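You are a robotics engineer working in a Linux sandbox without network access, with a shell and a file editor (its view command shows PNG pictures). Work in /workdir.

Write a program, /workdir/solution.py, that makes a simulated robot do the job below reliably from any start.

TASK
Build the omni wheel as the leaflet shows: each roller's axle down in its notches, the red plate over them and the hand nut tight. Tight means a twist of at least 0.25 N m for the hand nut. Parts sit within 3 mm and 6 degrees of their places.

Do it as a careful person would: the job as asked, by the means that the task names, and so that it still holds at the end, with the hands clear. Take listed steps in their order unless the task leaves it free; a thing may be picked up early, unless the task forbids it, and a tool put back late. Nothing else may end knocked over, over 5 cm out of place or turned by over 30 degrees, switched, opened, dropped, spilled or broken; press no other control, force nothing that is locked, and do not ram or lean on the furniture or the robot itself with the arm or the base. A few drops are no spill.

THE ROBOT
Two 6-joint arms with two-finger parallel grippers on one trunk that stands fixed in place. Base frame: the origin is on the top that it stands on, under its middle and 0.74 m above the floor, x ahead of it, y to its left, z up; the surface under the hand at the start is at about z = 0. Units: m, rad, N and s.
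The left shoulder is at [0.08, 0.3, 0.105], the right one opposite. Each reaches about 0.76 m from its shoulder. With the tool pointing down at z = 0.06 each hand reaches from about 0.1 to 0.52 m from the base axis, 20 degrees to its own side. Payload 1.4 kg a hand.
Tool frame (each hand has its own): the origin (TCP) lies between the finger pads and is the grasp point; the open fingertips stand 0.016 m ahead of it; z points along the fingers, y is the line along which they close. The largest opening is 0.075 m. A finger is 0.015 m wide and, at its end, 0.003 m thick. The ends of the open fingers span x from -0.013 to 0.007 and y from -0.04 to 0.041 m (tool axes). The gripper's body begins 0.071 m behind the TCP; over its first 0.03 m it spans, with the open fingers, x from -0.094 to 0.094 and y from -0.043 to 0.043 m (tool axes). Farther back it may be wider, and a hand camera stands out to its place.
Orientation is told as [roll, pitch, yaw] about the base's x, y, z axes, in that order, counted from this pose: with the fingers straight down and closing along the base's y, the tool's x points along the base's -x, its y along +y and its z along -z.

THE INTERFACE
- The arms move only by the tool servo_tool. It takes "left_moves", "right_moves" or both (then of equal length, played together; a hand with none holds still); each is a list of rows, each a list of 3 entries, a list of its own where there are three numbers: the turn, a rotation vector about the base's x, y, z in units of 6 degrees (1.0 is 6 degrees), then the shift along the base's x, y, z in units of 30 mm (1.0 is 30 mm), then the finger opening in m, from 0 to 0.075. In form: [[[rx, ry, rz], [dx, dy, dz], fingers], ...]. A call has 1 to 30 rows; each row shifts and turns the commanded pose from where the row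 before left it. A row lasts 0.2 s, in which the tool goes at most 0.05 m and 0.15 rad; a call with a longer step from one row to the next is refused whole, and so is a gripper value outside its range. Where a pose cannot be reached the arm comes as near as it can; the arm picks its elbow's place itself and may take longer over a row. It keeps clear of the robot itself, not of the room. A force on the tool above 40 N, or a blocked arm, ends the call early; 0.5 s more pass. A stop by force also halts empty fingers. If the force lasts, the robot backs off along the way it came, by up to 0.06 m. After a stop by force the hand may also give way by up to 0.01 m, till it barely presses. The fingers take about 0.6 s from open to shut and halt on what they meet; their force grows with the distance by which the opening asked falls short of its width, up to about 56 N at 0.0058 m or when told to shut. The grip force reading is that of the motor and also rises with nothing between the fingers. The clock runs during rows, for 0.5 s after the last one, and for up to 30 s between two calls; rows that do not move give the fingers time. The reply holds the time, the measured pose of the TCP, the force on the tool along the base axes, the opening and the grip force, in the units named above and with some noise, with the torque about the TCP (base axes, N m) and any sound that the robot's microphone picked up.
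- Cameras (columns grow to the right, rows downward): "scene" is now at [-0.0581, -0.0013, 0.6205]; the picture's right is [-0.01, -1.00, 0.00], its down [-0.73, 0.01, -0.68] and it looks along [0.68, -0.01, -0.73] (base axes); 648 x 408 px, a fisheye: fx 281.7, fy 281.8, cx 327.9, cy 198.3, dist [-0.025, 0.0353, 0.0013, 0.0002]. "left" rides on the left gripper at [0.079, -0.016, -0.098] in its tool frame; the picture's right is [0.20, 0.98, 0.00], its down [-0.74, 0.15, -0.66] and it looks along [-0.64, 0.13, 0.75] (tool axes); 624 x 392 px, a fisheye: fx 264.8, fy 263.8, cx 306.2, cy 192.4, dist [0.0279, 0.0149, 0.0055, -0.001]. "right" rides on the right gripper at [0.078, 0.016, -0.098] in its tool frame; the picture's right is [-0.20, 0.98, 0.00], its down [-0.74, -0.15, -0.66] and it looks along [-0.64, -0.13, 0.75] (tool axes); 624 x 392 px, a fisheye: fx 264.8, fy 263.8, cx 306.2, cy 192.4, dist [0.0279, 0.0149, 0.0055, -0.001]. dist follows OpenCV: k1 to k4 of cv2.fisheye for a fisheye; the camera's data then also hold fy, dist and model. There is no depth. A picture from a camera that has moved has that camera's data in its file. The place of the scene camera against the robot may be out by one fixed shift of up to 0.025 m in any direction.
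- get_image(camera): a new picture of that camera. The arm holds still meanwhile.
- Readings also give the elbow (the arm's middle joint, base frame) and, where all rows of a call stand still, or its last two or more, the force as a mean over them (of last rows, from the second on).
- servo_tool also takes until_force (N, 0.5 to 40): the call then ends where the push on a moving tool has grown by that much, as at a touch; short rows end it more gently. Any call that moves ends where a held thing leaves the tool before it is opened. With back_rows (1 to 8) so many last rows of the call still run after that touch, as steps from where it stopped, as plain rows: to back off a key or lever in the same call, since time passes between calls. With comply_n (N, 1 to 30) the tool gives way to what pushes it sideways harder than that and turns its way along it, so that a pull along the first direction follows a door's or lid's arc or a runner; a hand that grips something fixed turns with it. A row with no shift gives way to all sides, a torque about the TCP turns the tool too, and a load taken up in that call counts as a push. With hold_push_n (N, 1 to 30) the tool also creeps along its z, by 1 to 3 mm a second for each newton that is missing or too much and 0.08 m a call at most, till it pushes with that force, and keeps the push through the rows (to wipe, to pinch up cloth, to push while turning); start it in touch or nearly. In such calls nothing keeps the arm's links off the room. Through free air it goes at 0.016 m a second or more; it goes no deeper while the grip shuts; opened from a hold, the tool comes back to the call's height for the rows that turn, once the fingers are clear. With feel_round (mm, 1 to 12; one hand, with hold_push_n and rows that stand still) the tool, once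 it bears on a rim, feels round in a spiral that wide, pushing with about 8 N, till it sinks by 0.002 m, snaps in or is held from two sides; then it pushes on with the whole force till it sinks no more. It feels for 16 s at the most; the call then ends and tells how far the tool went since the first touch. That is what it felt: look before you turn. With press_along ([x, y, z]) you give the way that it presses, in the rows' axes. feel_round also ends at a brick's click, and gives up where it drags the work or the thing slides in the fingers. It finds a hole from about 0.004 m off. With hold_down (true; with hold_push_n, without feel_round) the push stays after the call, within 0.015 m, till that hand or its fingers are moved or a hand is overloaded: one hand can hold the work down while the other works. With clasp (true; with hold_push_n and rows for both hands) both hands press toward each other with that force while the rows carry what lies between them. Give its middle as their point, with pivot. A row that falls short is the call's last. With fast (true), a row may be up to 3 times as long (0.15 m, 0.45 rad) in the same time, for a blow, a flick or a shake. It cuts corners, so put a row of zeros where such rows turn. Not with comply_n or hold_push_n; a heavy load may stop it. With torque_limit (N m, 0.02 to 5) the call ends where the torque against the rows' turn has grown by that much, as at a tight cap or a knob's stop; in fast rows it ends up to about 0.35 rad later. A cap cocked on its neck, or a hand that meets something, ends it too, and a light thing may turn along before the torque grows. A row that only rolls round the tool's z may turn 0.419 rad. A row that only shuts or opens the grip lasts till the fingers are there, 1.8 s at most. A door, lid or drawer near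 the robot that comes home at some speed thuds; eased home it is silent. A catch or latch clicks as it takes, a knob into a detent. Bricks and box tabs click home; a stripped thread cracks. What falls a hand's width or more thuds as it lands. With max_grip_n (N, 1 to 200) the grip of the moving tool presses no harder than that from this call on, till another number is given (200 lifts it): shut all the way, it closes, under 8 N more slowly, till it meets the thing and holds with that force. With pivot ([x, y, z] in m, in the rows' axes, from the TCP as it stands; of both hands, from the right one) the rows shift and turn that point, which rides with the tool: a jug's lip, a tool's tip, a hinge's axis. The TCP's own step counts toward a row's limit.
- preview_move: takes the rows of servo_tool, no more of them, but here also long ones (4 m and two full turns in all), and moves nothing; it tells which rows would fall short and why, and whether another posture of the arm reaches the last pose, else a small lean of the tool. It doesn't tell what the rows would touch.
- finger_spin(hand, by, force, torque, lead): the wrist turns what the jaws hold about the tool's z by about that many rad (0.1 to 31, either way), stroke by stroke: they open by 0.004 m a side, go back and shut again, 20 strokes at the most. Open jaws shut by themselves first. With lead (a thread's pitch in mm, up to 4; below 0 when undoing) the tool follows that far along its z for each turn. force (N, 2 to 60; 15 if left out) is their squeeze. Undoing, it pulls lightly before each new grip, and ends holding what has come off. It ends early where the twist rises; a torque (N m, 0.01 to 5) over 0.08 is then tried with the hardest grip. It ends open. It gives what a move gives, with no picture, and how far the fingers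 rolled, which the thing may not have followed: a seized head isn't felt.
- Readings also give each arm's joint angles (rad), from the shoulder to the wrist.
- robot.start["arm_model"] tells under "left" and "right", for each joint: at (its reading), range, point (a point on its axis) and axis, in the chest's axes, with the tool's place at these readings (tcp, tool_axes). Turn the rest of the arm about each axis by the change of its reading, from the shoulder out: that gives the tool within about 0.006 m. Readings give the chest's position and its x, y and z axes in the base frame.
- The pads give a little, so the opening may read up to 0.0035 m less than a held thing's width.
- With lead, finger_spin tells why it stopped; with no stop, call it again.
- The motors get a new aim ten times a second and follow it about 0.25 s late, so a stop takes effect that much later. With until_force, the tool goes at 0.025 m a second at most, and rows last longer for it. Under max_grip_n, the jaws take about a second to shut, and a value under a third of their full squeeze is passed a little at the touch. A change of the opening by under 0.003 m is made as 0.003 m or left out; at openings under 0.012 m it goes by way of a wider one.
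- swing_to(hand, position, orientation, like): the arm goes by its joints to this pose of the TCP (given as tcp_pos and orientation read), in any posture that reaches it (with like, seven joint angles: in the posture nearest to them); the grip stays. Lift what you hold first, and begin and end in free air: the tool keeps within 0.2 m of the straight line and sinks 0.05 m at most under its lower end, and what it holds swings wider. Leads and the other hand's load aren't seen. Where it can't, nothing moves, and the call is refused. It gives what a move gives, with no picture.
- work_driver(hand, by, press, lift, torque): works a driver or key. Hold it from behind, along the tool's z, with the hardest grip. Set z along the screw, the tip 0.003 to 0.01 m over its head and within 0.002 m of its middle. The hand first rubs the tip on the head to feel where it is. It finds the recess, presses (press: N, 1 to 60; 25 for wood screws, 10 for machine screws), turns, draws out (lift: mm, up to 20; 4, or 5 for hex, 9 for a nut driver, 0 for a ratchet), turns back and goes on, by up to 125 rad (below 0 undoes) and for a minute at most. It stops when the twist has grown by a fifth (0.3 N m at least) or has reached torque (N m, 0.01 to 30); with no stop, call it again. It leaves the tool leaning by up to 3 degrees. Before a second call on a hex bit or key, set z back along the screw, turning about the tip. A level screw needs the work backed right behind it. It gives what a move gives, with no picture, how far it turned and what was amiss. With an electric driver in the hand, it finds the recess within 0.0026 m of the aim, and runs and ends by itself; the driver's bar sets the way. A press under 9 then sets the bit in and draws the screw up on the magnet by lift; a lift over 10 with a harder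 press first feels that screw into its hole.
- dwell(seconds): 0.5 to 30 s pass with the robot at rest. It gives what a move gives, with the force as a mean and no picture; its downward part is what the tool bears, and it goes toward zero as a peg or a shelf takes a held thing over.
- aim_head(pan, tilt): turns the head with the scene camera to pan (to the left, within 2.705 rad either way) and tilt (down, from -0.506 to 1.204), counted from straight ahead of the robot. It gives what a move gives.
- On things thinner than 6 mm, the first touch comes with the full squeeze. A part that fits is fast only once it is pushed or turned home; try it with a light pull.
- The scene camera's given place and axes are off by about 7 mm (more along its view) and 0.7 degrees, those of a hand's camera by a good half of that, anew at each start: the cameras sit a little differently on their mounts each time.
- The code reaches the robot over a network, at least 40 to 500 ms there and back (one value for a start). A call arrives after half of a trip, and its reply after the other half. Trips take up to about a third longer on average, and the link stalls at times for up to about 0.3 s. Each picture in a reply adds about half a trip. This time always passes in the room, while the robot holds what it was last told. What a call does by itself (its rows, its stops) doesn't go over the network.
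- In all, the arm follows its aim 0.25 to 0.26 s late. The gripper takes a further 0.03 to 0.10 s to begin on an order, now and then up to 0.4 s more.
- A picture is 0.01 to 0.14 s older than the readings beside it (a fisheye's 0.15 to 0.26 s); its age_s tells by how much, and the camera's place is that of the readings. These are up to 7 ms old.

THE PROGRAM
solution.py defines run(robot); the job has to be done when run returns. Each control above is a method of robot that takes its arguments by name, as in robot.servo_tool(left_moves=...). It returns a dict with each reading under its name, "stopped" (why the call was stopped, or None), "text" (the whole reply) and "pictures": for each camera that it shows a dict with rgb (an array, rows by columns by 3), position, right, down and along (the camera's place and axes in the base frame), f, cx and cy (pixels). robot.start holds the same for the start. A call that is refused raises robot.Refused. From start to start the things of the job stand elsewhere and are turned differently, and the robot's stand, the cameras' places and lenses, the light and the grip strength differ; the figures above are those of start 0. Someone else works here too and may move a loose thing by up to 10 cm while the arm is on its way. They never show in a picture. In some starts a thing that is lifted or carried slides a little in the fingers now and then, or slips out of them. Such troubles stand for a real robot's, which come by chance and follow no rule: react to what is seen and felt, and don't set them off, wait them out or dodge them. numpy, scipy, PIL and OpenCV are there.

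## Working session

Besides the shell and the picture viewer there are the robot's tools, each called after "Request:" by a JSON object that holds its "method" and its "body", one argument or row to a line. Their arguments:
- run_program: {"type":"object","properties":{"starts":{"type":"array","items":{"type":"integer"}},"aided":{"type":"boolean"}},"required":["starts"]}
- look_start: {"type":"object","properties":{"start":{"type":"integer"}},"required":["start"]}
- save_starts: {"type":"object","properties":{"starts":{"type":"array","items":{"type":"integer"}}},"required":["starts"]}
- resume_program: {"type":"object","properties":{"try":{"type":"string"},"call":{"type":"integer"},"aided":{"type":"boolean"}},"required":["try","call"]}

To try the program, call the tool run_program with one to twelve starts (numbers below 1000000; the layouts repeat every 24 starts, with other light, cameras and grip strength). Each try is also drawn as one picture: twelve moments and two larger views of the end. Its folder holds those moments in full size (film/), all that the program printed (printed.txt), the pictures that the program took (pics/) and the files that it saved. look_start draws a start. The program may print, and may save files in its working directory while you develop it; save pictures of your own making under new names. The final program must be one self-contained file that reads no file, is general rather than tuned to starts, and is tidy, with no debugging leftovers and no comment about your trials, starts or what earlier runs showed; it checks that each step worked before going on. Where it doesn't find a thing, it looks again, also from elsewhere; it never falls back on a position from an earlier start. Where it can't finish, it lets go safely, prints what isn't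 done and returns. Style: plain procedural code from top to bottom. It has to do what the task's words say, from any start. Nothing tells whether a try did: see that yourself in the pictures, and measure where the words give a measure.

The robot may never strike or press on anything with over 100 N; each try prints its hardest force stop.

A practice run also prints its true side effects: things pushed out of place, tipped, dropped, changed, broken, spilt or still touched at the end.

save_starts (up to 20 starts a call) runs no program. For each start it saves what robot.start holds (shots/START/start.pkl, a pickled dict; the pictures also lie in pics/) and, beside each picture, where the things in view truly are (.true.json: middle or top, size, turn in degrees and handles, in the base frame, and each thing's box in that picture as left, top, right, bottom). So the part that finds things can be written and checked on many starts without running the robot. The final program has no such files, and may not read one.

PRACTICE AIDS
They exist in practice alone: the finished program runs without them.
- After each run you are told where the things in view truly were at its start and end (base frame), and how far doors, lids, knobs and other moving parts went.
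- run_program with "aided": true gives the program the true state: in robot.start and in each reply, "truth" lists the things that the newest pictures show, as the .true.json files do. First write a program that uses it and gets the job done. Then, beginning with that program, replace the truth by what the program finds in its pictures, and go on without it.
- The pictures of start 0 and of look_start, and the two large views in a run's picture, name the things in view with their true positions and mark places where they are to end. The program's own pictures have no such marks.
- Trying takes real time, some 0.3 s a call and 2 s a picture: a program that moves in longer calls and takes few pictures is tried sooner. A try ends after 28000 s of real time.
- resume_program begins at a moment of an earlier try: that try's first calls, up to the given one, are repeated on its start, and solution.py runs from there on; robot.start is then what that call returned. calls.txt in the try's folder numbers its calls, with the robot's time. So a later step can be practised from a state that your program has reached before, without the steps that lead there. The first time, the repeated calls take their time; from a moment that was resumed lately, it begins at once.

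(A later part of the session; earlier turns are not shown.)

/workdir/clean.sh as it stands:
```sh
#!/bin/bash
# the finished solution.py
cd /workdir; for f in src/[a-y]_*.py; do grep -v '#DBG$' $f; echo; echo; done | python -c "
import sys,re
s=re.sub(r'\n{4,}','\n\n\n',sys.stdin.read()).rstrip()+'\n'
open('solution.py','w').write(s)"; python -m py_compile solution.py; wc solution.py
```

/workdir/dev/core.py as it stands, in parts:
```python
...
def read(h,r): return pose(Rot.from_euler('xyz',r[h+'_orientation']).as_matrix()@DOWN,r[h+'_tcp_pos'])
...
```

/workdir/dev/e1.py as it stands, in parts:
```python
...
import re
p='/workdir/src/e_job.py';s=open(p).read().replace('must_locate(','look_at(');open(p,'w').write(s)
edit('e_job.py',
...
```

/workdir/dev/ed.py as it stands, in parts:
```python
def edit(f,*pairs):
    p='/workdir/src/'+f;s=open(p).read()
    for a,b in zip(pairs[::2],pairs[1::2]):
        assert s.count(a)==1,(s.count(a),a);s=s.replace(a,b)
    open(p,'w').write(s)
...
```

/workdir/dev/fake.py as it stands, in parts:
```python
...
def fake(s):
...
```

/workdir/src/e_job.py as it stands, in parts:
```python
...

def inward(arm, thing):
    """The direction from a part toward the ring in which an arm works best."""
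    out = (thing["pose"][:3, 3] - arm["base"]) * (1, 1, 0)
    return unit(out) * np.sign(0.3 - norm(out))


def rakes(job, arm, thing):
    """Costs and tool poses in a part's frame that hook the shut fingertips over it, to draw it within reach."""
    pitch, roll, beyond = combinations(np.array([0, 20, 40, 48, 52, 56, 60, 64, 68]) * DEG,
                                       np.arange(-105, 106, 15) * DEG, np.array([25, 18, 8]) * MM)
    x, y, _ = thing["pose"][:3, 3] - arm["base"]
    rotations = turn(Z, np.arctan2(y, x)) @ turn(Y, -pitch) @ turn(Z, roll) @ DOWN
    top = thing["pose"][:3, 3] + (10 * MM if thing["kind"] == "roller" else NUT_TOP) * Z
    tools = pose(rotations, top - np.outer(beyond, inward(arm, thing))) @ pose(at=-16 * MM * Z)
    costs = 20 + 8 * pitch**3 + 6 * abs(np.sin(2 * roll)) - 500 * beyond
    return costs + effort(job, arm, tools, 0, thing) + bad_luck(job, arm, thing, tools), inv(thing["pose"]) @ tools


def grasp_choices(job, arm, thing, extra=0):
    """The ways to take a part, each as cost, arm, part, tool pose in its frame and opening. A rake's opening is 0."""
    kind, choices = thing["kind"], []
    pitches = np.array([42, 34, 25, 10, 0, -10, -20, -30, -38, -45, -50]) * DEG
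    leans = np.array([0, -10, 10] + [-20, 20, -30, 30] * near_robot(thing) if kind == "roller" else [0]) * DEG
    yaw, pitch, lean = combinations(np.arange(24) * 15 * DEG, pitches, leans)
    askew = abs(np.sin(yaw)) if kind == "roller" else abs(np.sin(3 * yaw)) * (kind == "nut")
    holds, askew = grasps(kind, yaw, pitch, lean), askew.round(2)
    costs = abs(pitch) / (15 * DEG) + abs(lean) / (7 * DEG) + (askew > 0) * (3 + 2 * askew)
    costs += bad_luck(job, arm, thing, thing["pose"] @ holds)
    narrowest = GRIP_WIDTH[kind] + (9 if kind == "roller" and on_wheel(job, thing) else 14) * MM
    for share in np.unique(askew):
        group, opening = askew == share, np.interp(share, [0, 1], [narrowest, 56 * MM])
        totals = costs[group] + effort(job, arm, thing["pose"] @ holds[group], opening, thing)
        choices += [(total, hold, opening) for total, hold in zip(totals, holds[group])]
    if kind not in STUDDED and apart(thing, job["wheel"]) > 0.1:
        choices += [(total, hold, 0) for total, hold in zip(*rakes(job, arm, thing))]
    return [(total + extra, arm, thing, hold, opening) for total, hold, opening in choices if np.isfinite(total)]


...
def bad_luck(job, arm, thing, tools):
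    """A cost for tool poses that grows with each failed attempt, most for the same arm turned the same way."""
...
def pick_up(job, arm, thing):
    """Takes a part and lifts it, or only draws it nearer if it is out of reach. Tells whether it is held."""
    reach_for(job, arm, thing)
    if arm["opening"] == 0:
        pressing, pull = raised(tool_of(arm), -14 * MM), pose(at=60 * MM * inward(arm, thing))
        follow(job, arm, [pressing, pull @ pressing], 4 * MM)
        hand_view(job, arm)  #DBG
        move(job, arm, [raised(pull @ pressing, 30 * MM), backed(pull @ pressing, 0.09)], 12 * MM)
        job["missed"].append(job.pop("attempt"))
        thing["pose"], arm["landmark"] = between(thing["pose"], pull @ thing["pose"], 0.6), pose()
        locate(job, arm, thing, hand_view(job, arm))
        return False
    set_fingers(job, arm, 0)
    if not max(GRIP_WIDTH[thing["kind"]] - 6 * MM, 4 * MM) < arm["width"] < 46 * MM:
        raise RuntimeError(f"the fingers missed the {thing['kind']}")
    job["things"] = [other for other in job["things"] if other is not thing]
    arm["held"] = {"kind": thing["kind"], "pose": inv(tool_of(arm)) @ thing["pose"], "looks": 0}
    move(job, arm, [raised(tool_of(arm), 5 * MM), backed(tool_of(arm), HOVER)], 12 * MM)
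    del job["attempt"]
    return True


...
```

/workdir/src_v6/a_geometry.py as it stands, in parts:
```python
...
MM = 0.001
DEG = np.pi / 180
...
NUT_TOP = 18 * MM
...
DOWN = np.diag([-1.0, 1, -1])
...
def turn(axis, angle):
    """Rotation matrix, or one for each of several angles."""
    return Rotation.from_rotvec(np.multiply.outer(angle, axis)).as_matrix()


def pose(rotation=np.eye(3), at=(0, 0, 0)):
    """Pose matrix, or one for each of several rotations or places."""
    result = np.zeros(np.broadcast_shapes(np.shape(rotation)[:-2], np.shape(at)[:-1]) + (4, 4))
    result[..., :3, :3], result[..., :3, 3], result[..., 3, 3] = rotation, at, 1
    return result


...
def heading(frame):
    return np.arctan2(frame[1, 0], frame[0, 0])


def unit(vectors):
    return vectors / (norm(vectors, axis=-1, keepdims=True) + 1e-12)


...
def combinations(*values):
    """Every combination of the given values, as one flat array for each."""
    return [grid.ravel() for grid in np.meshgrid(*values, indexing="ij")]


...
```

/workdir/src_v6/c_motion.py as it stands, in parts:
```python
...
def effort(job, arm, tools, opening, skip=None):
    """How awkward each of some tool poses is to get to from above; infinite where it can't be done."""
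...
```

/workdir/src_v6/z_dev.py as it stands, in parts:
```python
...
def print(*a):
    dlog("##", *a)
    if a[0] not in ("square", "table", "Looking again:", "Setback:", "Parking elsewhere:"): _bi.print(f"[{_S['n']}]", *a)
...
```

```bash
cd /workdir/dev && cat load.py && cat > t_rk.py <<'E'
from fake import *
for s in range(24):
    job=fake(s)
    job['builder']=min(job["arms"], key=lambda arm: norm(arm["base"] - job["wheel"]["pose"][:3, 3]))
    for th in job['things']:
        j=dict(job,things=[t for t in job['things'] if t is th or t['kind']!='roller'])
        res={}
        for arm in job['arms']:
            ch=grasp_choices(j,arm,th,5*(arm is not job['builder']))
            res[arm['name'][0]+'g']=min([c[0] for c in ch if c[4]>0],default=99)
            res[arm['name'][0]+'r']=min([c[0] for c in ch if c[4]==0],default=99)
        if min(res['lg'],res['rg'])>7: print(s,th['kind'],th['pose'][:2,3].round(3),round(heading(th['pose'])/DEG),{k:round(v,1) for k,v in res.items()},min(res,key=res.get))
E
time python t_rk.py | head -60
```

```text
import glob,pickle,time
exec(compile(''.join(open(f).read() for f in sorted(glob.glob('/workdir/src/[a-y]_*.py'))),'/workdir/dev/all.py','exec'))
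open('/workdir/dev/all.py','w').write(''.join(open(f).read() for f in sorted(glob.glob('/workdir/src/[a-y]_*.py'))))
np.set_printoptions(precision=1,suppress=True,linewidth=200)

def overlay(v,things,half=110,z=2.2,centre=None):
    P=[in_picture(v,t['pose'],*outline_of(t['kind'])(apply(inv(t['pose']),v['camera'][:3,3]))) for t in things]
    u=(P[0][0].mean(0) if centre is None else np.array(centre))-half
    im=cv2.warpAffine(v['rgb'][:,:,::-1].copy(),np.float32([[z,0,-u[0]*z],[0,z,-u[1]*z]]),(int(2*half*z),)*2,flags=cv2.INTER_CUBIC)
    for t,(px,n) in zip(things,P):
        o,f=find_edges(v[t['kind']],px,n,1.5);h=sample(v['hidden'],px,1)>0
        for p,ok,hh in zip(px,(abs(o)<.7)&(f>3.2),h): cv2.circle(im,tuple(((p-u)*z).round().astype(int)),1,(255,0,0) if hh else (0,200,0) if ok else (255,0,255),-1)
    return im
def sheet(T,cols,name='m.png'):
    T=list(T)+[T[0]*0]*(-len(T)%cols);cv2.imwrite('/workdir/dev/'+name,np.vstack([np.hstack(T[k:k+cols]) for k in range(0,len(T),cols)]))
def load_view(f):
    d=pickle.load(open(f,'rb'))
    v=prepare(dict(d['pic'],rgb=cv2.imdecode(d['png'],1)),d['camera'],d['close'])
    v['hidden']=np.unpackbits(d['hidden'])[:v['hidden'].size].reshape(v['hidden'].shape)>0
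    return d,v
3 roller [ 0.6 -0.3] -97 {'lg': 99, 'lr': 99, 'rg': np.float64(7.0), 'rr': np.float64(10.5)} rg
5 roller [ 0.8 -0.3] -167 {'lg': 99, 'lr': 99, 'rg': 99, 'rr': np.float64(19.8)} rr
6 roller [-0.   0.2] 99 {'lg': np.float64(10.9), 'lr': np.float64(25.9), 'rg': np.float64(14.3), 'rr': np.float64(23.2)} lg
11 plate [ 0.7 -0.6] 24 {'lg': 99, 'lr': 99, 'rg': np.float64(8.8), 'rr': np.float64(14.0)} rg
15 roller [0.  0.1] -9 {'lg': np.float64(13.5), 'lr': np.float64(13.3), 'rg': np.float64(8.8), 'rr': np.float64(8.1)} rr
17 roller [ 0.7 -0.6] 57 {'lg': 99, 'lr': 99, 'rg': 99, 'rr': np.float64(15.4)} rr
20 roller [ 0.6 -0.3] -30 {'lg': 99, 'lr': 99, 'rg': np.float64(8.6), 'rr': np.float64(13.8)} rg
23 plate [ 0.7 -0.5] -62 {'lg': 99, 'lr': 99, 'rg': 99, 'rr': np.float64(14.1)} rr
real	0m29.196s
user	0m27.883s
sys	0m0.210s
```

```bash
cd /workdir/dev && cat ed.py && python - <<'E'
import re
p='/workdir/src/e_job.py'
s=open(p).read()
old=s[s.index('def inward(arm, thing):'):s.index('def grasp_choices')]
new='''def inward(arm, thing):
    """The direction to draw a part in: away from the mast, or else toward the ring in which an arm works best."""
    from_mast, out = (thing["pose"][:3, 3] - [np.zeros(3), arm["base"]]) * (1, 1, 0)
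    return unit(from_mast) if norm(from_mast) < 0.15 else unit(out) * np.sign(0.3 - norm(out))


def rakes(job, arm, thing):
    """Costs and tool poses in a part's frame that hook the shut fingertips over it, to draw it within reach."""
    pitch, roll, beyond = combinations(np.array([0, 20, 40, 48, 52, 56, 60, 64, 68]) * DEG,
                                       np.arange(-105, 106, 15) * DEG, np.array([25, 18, 8]) * MM)
    x, y, _ = thing["pose"][:3, 3] - arm["base"]
    rotations = turn(Z, np.arctan2(y, x)) @ turn(Y, -pitch) @ turn(Z, roll) @ DOWN
    top = thing["pose"][:3, 3] + (10 * MM if thing["kind"] == "roller" else NUT_TOP) * Z
    tools = pose(rotations, top - np.outer(beyond, inward(arm, thing))) @ pose(at=-16 * MM * Z)
    costs = 28 + 8 * pitch**3 + 6 * abs(np.sin(2 * roll)) - 500 * beyond
    costs[np.isinf(effort(job, arm, pose(at=RAKE_STROKE * inward(arm, thing)) @ tools, 0, thing))] = np.inf
    return costs + effort(job, arm, tools, 0, thing) + bad_luck(job, arm, thing, tools), inv(thing["pose"]) @ tools


'''
s=s.replace(old,new).replace('pose(at=60 * MM * inward(arm, thing))','pose(at=RAKE_STROKE * inward(arm, thing))')
open(p,'w').write(s)
E
grep -n "HOVER\b.*=" ../src/a_geometry.py; sed -n 1,45p ../src/a_geometry.py
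```

```text
def edit(f,*pairs):
    p='/workdir/src/'+f;s=open(p).read()
    for a,b in zip(pairs[::2],pairs[1::2]):
        assert s.count(a)==1,(s.count(a),a);s=s.replace(a,b)
    open(p,'w').write(s)
def func(f,name,text):
    import re
    p='/workdir/src/'+f;s=open(p).read();a=s.index('\ndef '+name+'(')+1;b=s.index('\n\n\n',a)
    open(p,'w').write(s[:a]+text.strip('\n')+s[b:] if text else s[:a]+s[b+3:])
53:HOVER = 0.05
"""Builds the omni wheel: eight rollers into the hub, the red plate over them, the hand nut tight.

The head camera tells roughly where things lie. The hand cameras measure them by fitting their
outlines, and each such measurement also corrects the arm's joint readings. Poses are 4 x 4
matrices in the base frame unless a name says otherwise; units are m, rad and N.
"""
import cv2
import numpy as np
from numpy.linalg import inv, norm
from scipy.ndimage import map_coordinates
from scipy.sparse.csgraph import dijkstra
from scipy.spatial.transform import Rotation

MM = 0.001
DEG = np.pi / 180
X, Y, Z = np.eye(3)

# The parts; "wheel" is the hub with the plate on it. A roller's frame is at its middle, with x along
# the axle; the others' frames are at their foot.
ROLLER_RADIUS = 12 * MM
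WHEEL_RADIUS = 66 * MM
HUB_TOP = 16.3 * MM
POST_TOP = 31.5 * MM
STUD_TOP = 52 * MM
SEAT_RADIUS = 57.9 * MM
SEAT_HEIGHT = 13.6 * MM
PLATE_TOP = 7.3 * MM
BOSS_TOP = 18 * MM
NUT_TOP = 18 * MM
NUT_SEAT = 33.5 * MM
TWIST_NEEDED = 0.25
TWIST_AIMED = 0.37
LEAFLET = np.array([0.21, 0.147, 0.262])  # half its width, how far it leans back, its height
REST_HEIGHT = {"roller": ROLLER_RADIUS, "hub": 0, "wheel": 0, "plate": 0, "nut": 0}
SEEN_HEIGHT = {"roller": ROLLER_RADIUS, "hub": HUB_TOP, "wheel": HUB_TOP + PLATE_TOP, "plate": PLATE_TOP / 2,
               "nut": NUT_TOP / 2}
RADIUS = {"roller": 22 * MM, "hub": WHEEL_RADIUS, "wheel": WHEEL_RADIUS, "plate": WHEEL_RADIUS, "nut": 20 * MM}
GRIP_WIDTH = {"roller": 24 * MM, "hub": 8 * MM, "wheel": 8 * MM, "plate": 41 * MM, "nut": 36 * MM}
SYMMETRY = {"roller": 180 * DEG, "hub": 45 * DEG, "wheel": 45 * DEG, "plate": 45 * DEG, "nut": 60 * DEG}
SPOKED = ("hub", "wheel", "plate")
STUDDED = ("hub", "wheel")

# The arms. Joints: base, shoulder, elbow, wrist pitch, wrist swing, roll.
DOWN = np.diag([-1.0, 1, -1])
WRIST_TO_TOOL = np.array([0.044, 0, 0.1663])
```

```bash
cd /workdir && grep -n -i "left the tool\|stopped" runs/034_start127/calls.txt | cut -c1-220 | head -5; wc -l runs/034_start127/calls.txt; sed -n 300,303p runs/034_start127/calls.txt | cut -c1-200; cat dev/piclist.py; cat dev/pics.py
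```

```text
484 runs/034_start127/calls.txt
300 574.0 s servo_tool
301 574.2 s get_image
302 578.8 s servo_tool
303 579.1 s get_image
import sys,glob,json
run,a,b=sys.argv[1],int(sys.argv[2]),int(sys.argv[3])
for f in sorted(glob.glob(f'/workdir/runs/{run}/pics/*.json'),key=lambda f:int(f.split('/')[-1].split('_')[0])):
    n=f.split('/')[-1][:-5]
    if a<=int(n.split('_')[0])<=b:
        d=json.load(open(f));print(n.replace('_right','R').replace('_scene','S').replace('_left','L')+('' if 'scene' in n else '%d,%d'%tuple(round(100*x) for x in d['position'][:2])),end=' ')
print()
import sys,cv2,numpy as np,glob
run=sys.argv[1];T=[]
for n in sys.argv[2:]:
    f=glob.glob(f'/workdir/runs/{run}/pics/{int(n):03d}_*.png')[0];im=cv2.resize(cv2.imread(f),(624,392))
    cv2.putText(im,f.split('/')[-1],(5,20),0,.6,(0,255,0),2);T.append(im)
c=3 if len(T)>4 else 2
T+=[T[0]*0]*(-len(T)%c)
cv2.imwrite('/workdir/dev/m.png',np.vstack([np.hstack(T[i:i+c]) for i in range(0,len(T),c)]))
```

```bash
cd /workdir/dev && python - <<'E'
from ed import *
edit('a_geometry.py','HOVER = 0.05\n','HOVER = 0.05\nRAKE_STROKE = 0.06\n')
E
sed -i "s/round(v,1)/round(float(v),1)/" t_rk.py; python t_rk.py | head -30; python piclist.py 034_start127 200 330 | cut -c1-1500
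```

```text
3 roller [ 0.6 -0.3] -97 {'lg': 99.0, 'lr': 99.0, 'rg': 7.0, 'rr': 18.5} rg
5 roller [ 0.8 -0.3] -167 {'lg': 99.0, 'lr': 99.0, 'rg': 99.0, 'rr': 27.8} rr
6 roller [-0.   0.2] 99 {'lg': 10.9, 'lr': 33.9, 'rg': 14.3, 'rr': 99.0} lg
11 plate [ 0.7 -0.6] 24 {'lg': 99.0, 'lr': 99.0, 'rg': 8.8, 'rr': 22.0} rg
15 roller [0.  0.1] -9 {'lg': 13.5, 'lr': 29.4, 'rg': 8.8, 'rr': 31.4} rg
17 roller [ 0.7 -0.6] 57 {'lg': 99.0, 'lr': 99.0, 'rg': 99.0, 'rr': 23.4} rr
20 roller [ 0.6 -0.3] -30 {'lg': 99.0, 'lr': 99.0, 'rg': 8.6, 'rr': 21.8} rg
23 plate [ 0.7 -0.5] -62 {'lg': 99.0, 'lr': 99.0, 'rg': 99.0, 'rr': 22.1} rr
203R11,-45 207R11,-45 211R11,-45 213R31,-15 216R31,-15 218R31,-15 220R31,-15 222R31,-15 224R31,-15 227R31,-15 229R31,-15 231R31,-15 235R31,-15 236S 238R45,-54 240R45,-55 242R46,-55 246R46,-55 253S 255R26,-49 257R26,-49 261R26,-49 263R23,-17 266R22,-17 268R22,-17 272R22,-17 274R26,-22 278R27,-25 279S 282R33,-58 284R34,-58 289R33,-57 296S 298R17,-48 300R17,-47 306S 309R29,-32 312R32,-30 314R32,-20 318R28,-23 319S 322R18,-38 324R18,-38 328R18,-37 329R18,-37 
```

```bash
cd /workdir/dev && python piclist.py 034_start127 0 200 | cut -c1-1500;  python piclist.py 034_start127 330 420 | cut -c1-1500
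```

```text
000L22,23 000S 000R11,-61 003S 004S 006L22,23 008R11,-61 010S 016R27,-30 020R31,-30 024R33,-32 028R33,-30 029S 032R23,-32 034R23,-32 039R23,-31 042R23,-23 044R23,-23 047R23,-23 049R23,-23 052R23,-23 057R23,-23 058S 061R21,-21 063R22,-21 068R22,-21 070R19,-28 073R19,-28 075R19,-28 080R19,-28 081S 087R4,-14 092R4,-13 096R4,-13 101R4,-13 104R23,-30 106R23,-30 108R23,-30 113R23,-30 114S 122R27,-8 126R27,-8 131R27,-8 133R24,-33 135R24,-33 137R24,-33 140R24,-33 144R24,-33 145S 147R41,-34 149R41,-34 154R41,-34 156R29,-35 158R29,-34 161R29,-34 163R28,-34 167R28,-34 168S 170R43,-46 172R44,-47 177R43,-47 179R35,-37 181R35,-37 183R35,-37 186R35,-37 190R35,-38 191S 198R21,-42 
331R25,-30 333R25,-30 335R25,-30 337R25,-30 339R25,-30 344R26,-29 345S 353R15,-23 357R14,-23 361R15,-23 369S 375R24,-22 379R24,-22 383R24,-22 385R33,-34 387R33,-34 389R33,-34 397R35,-18 404R36,-18 412R36,-19 419R36,-19 
```

```bash
cd /workdir/dev && python pics.py 034_start127 246 253 261 289 296 300 306 309 319
```

```text
(no output)
```

View /workdir/dev/m.png

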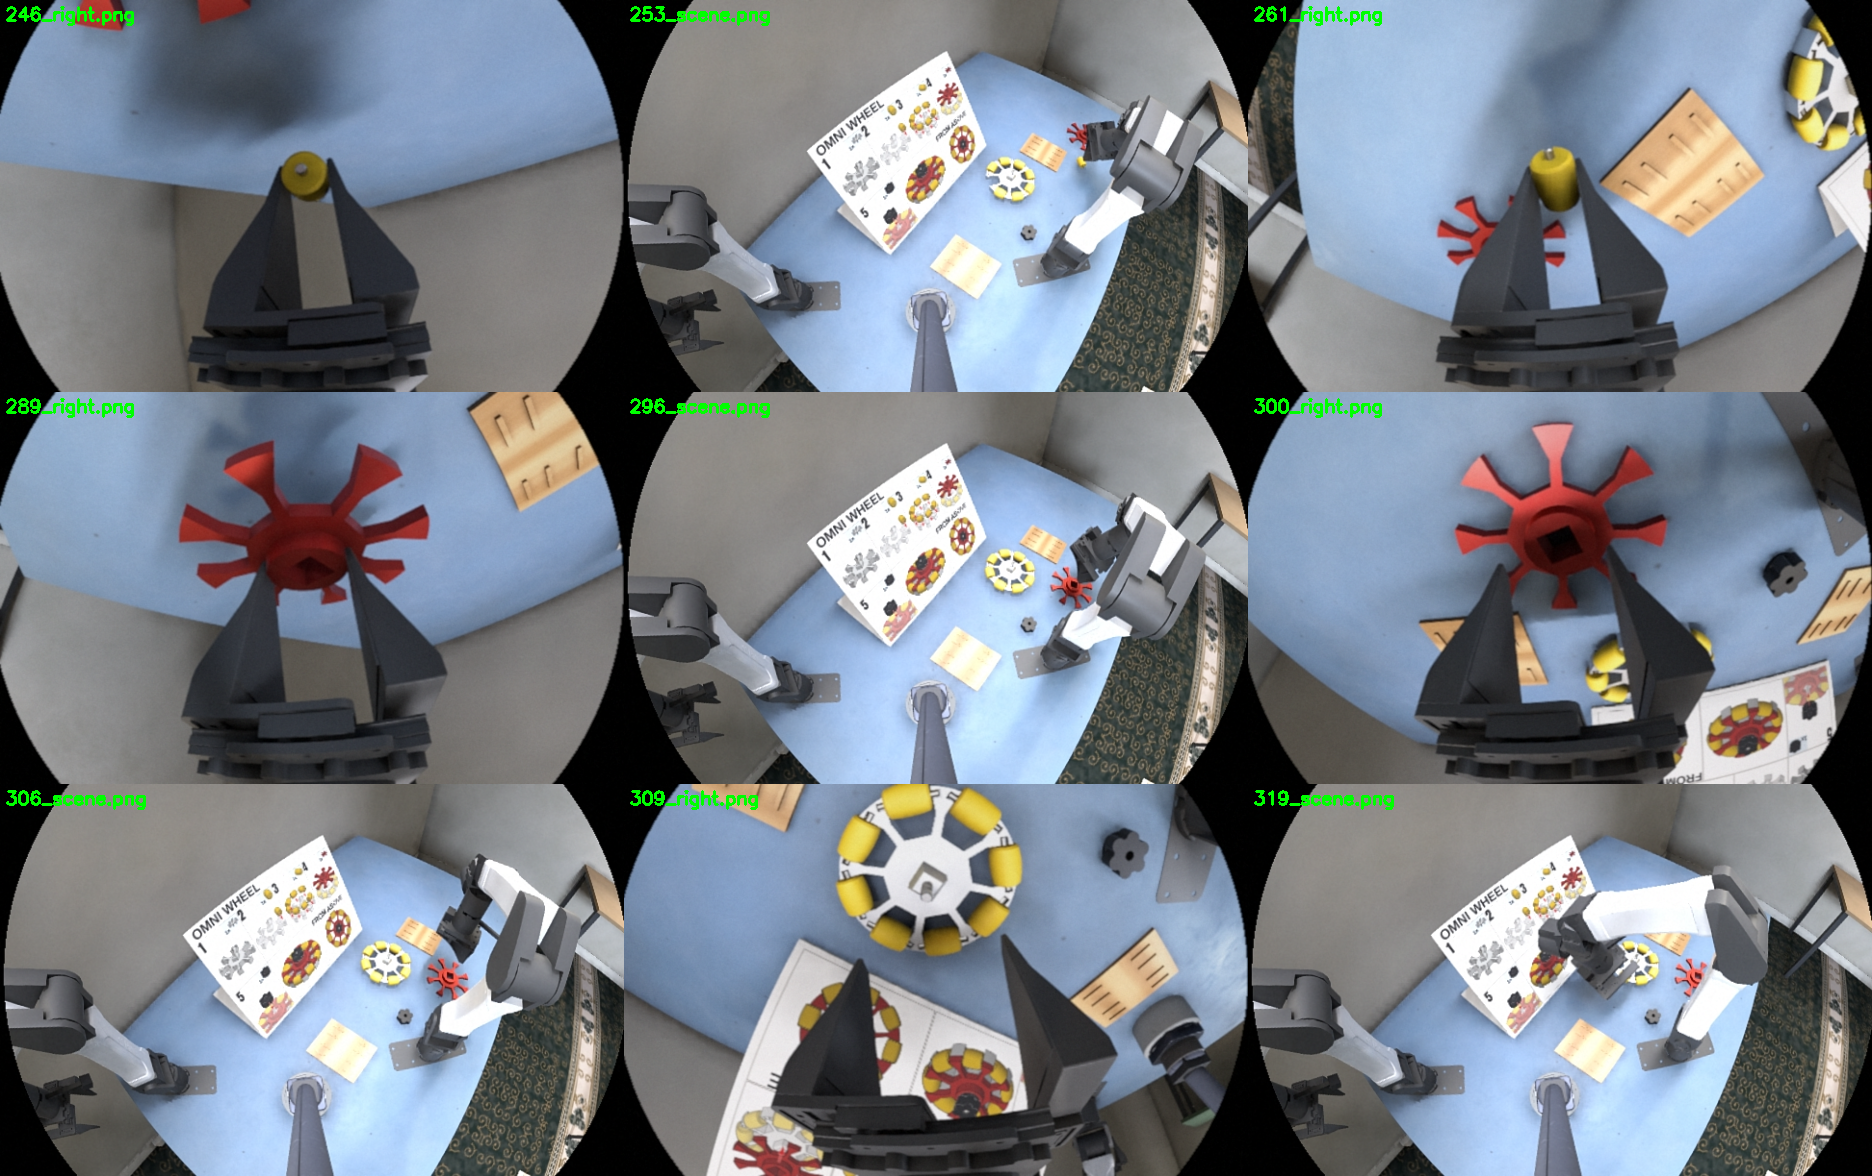

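```bash
cd /workdir && ./clean.sh && cp solution.py sol_clean_035.py && cp -r src src_v7 && diff sol_clean_033.py solution.py; awk 'length>120' solution.py | wc -l
```

```text
 1582 10644 80685 solution.py
53a54
> RAKE_STROKE = 0.06
1074,1076c1075,1077
<     """The direction from a part toward the ring in which an arm works best."""
<     out = (thing["pose"][:3, 3] - arm["base"]) * (1, 1, 0)
<     return unit(out) * np.sign(0.3 - norm(out))
---
>     """The direction to draw a part in: away from the mast, or else toward the ring in which an arm works best."""
>     from_mast, out = (thing["pose"][:3, 3] - [np.zeros(3), arm["base"]]) * (1, 1, 0)
>     return unit(from_mast) if norm(from_mast) < 0.15 else unit(out) * np.sign(0.3 - norm(out))
1087c1088,1089
<     costs = 20 + 8 * pitch**3 + 6 * abs(np.sin(2 * roll)) - 500 * beyond
---
>     costs = 28 + 8 * pitch**3 + 6 * abs(np.sin(2 * roll)) - 500 * beyond
>     costs[np.isinf(effort(job, arm, pose(at=RAKE_STROKE * inward(arm, thing)) @ tools, 0, thing))] = np.inf
1174c1176
<         pressing, pull = raised(tool_of(arm), -14 * MM), pose(at=60 * MM * inward(arm, thing))
---
>         pressing, pull = raised(tool_of(arm), -14 * MM), pose(at=RAKE_STROKE * inward(arm, thing))
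0
```

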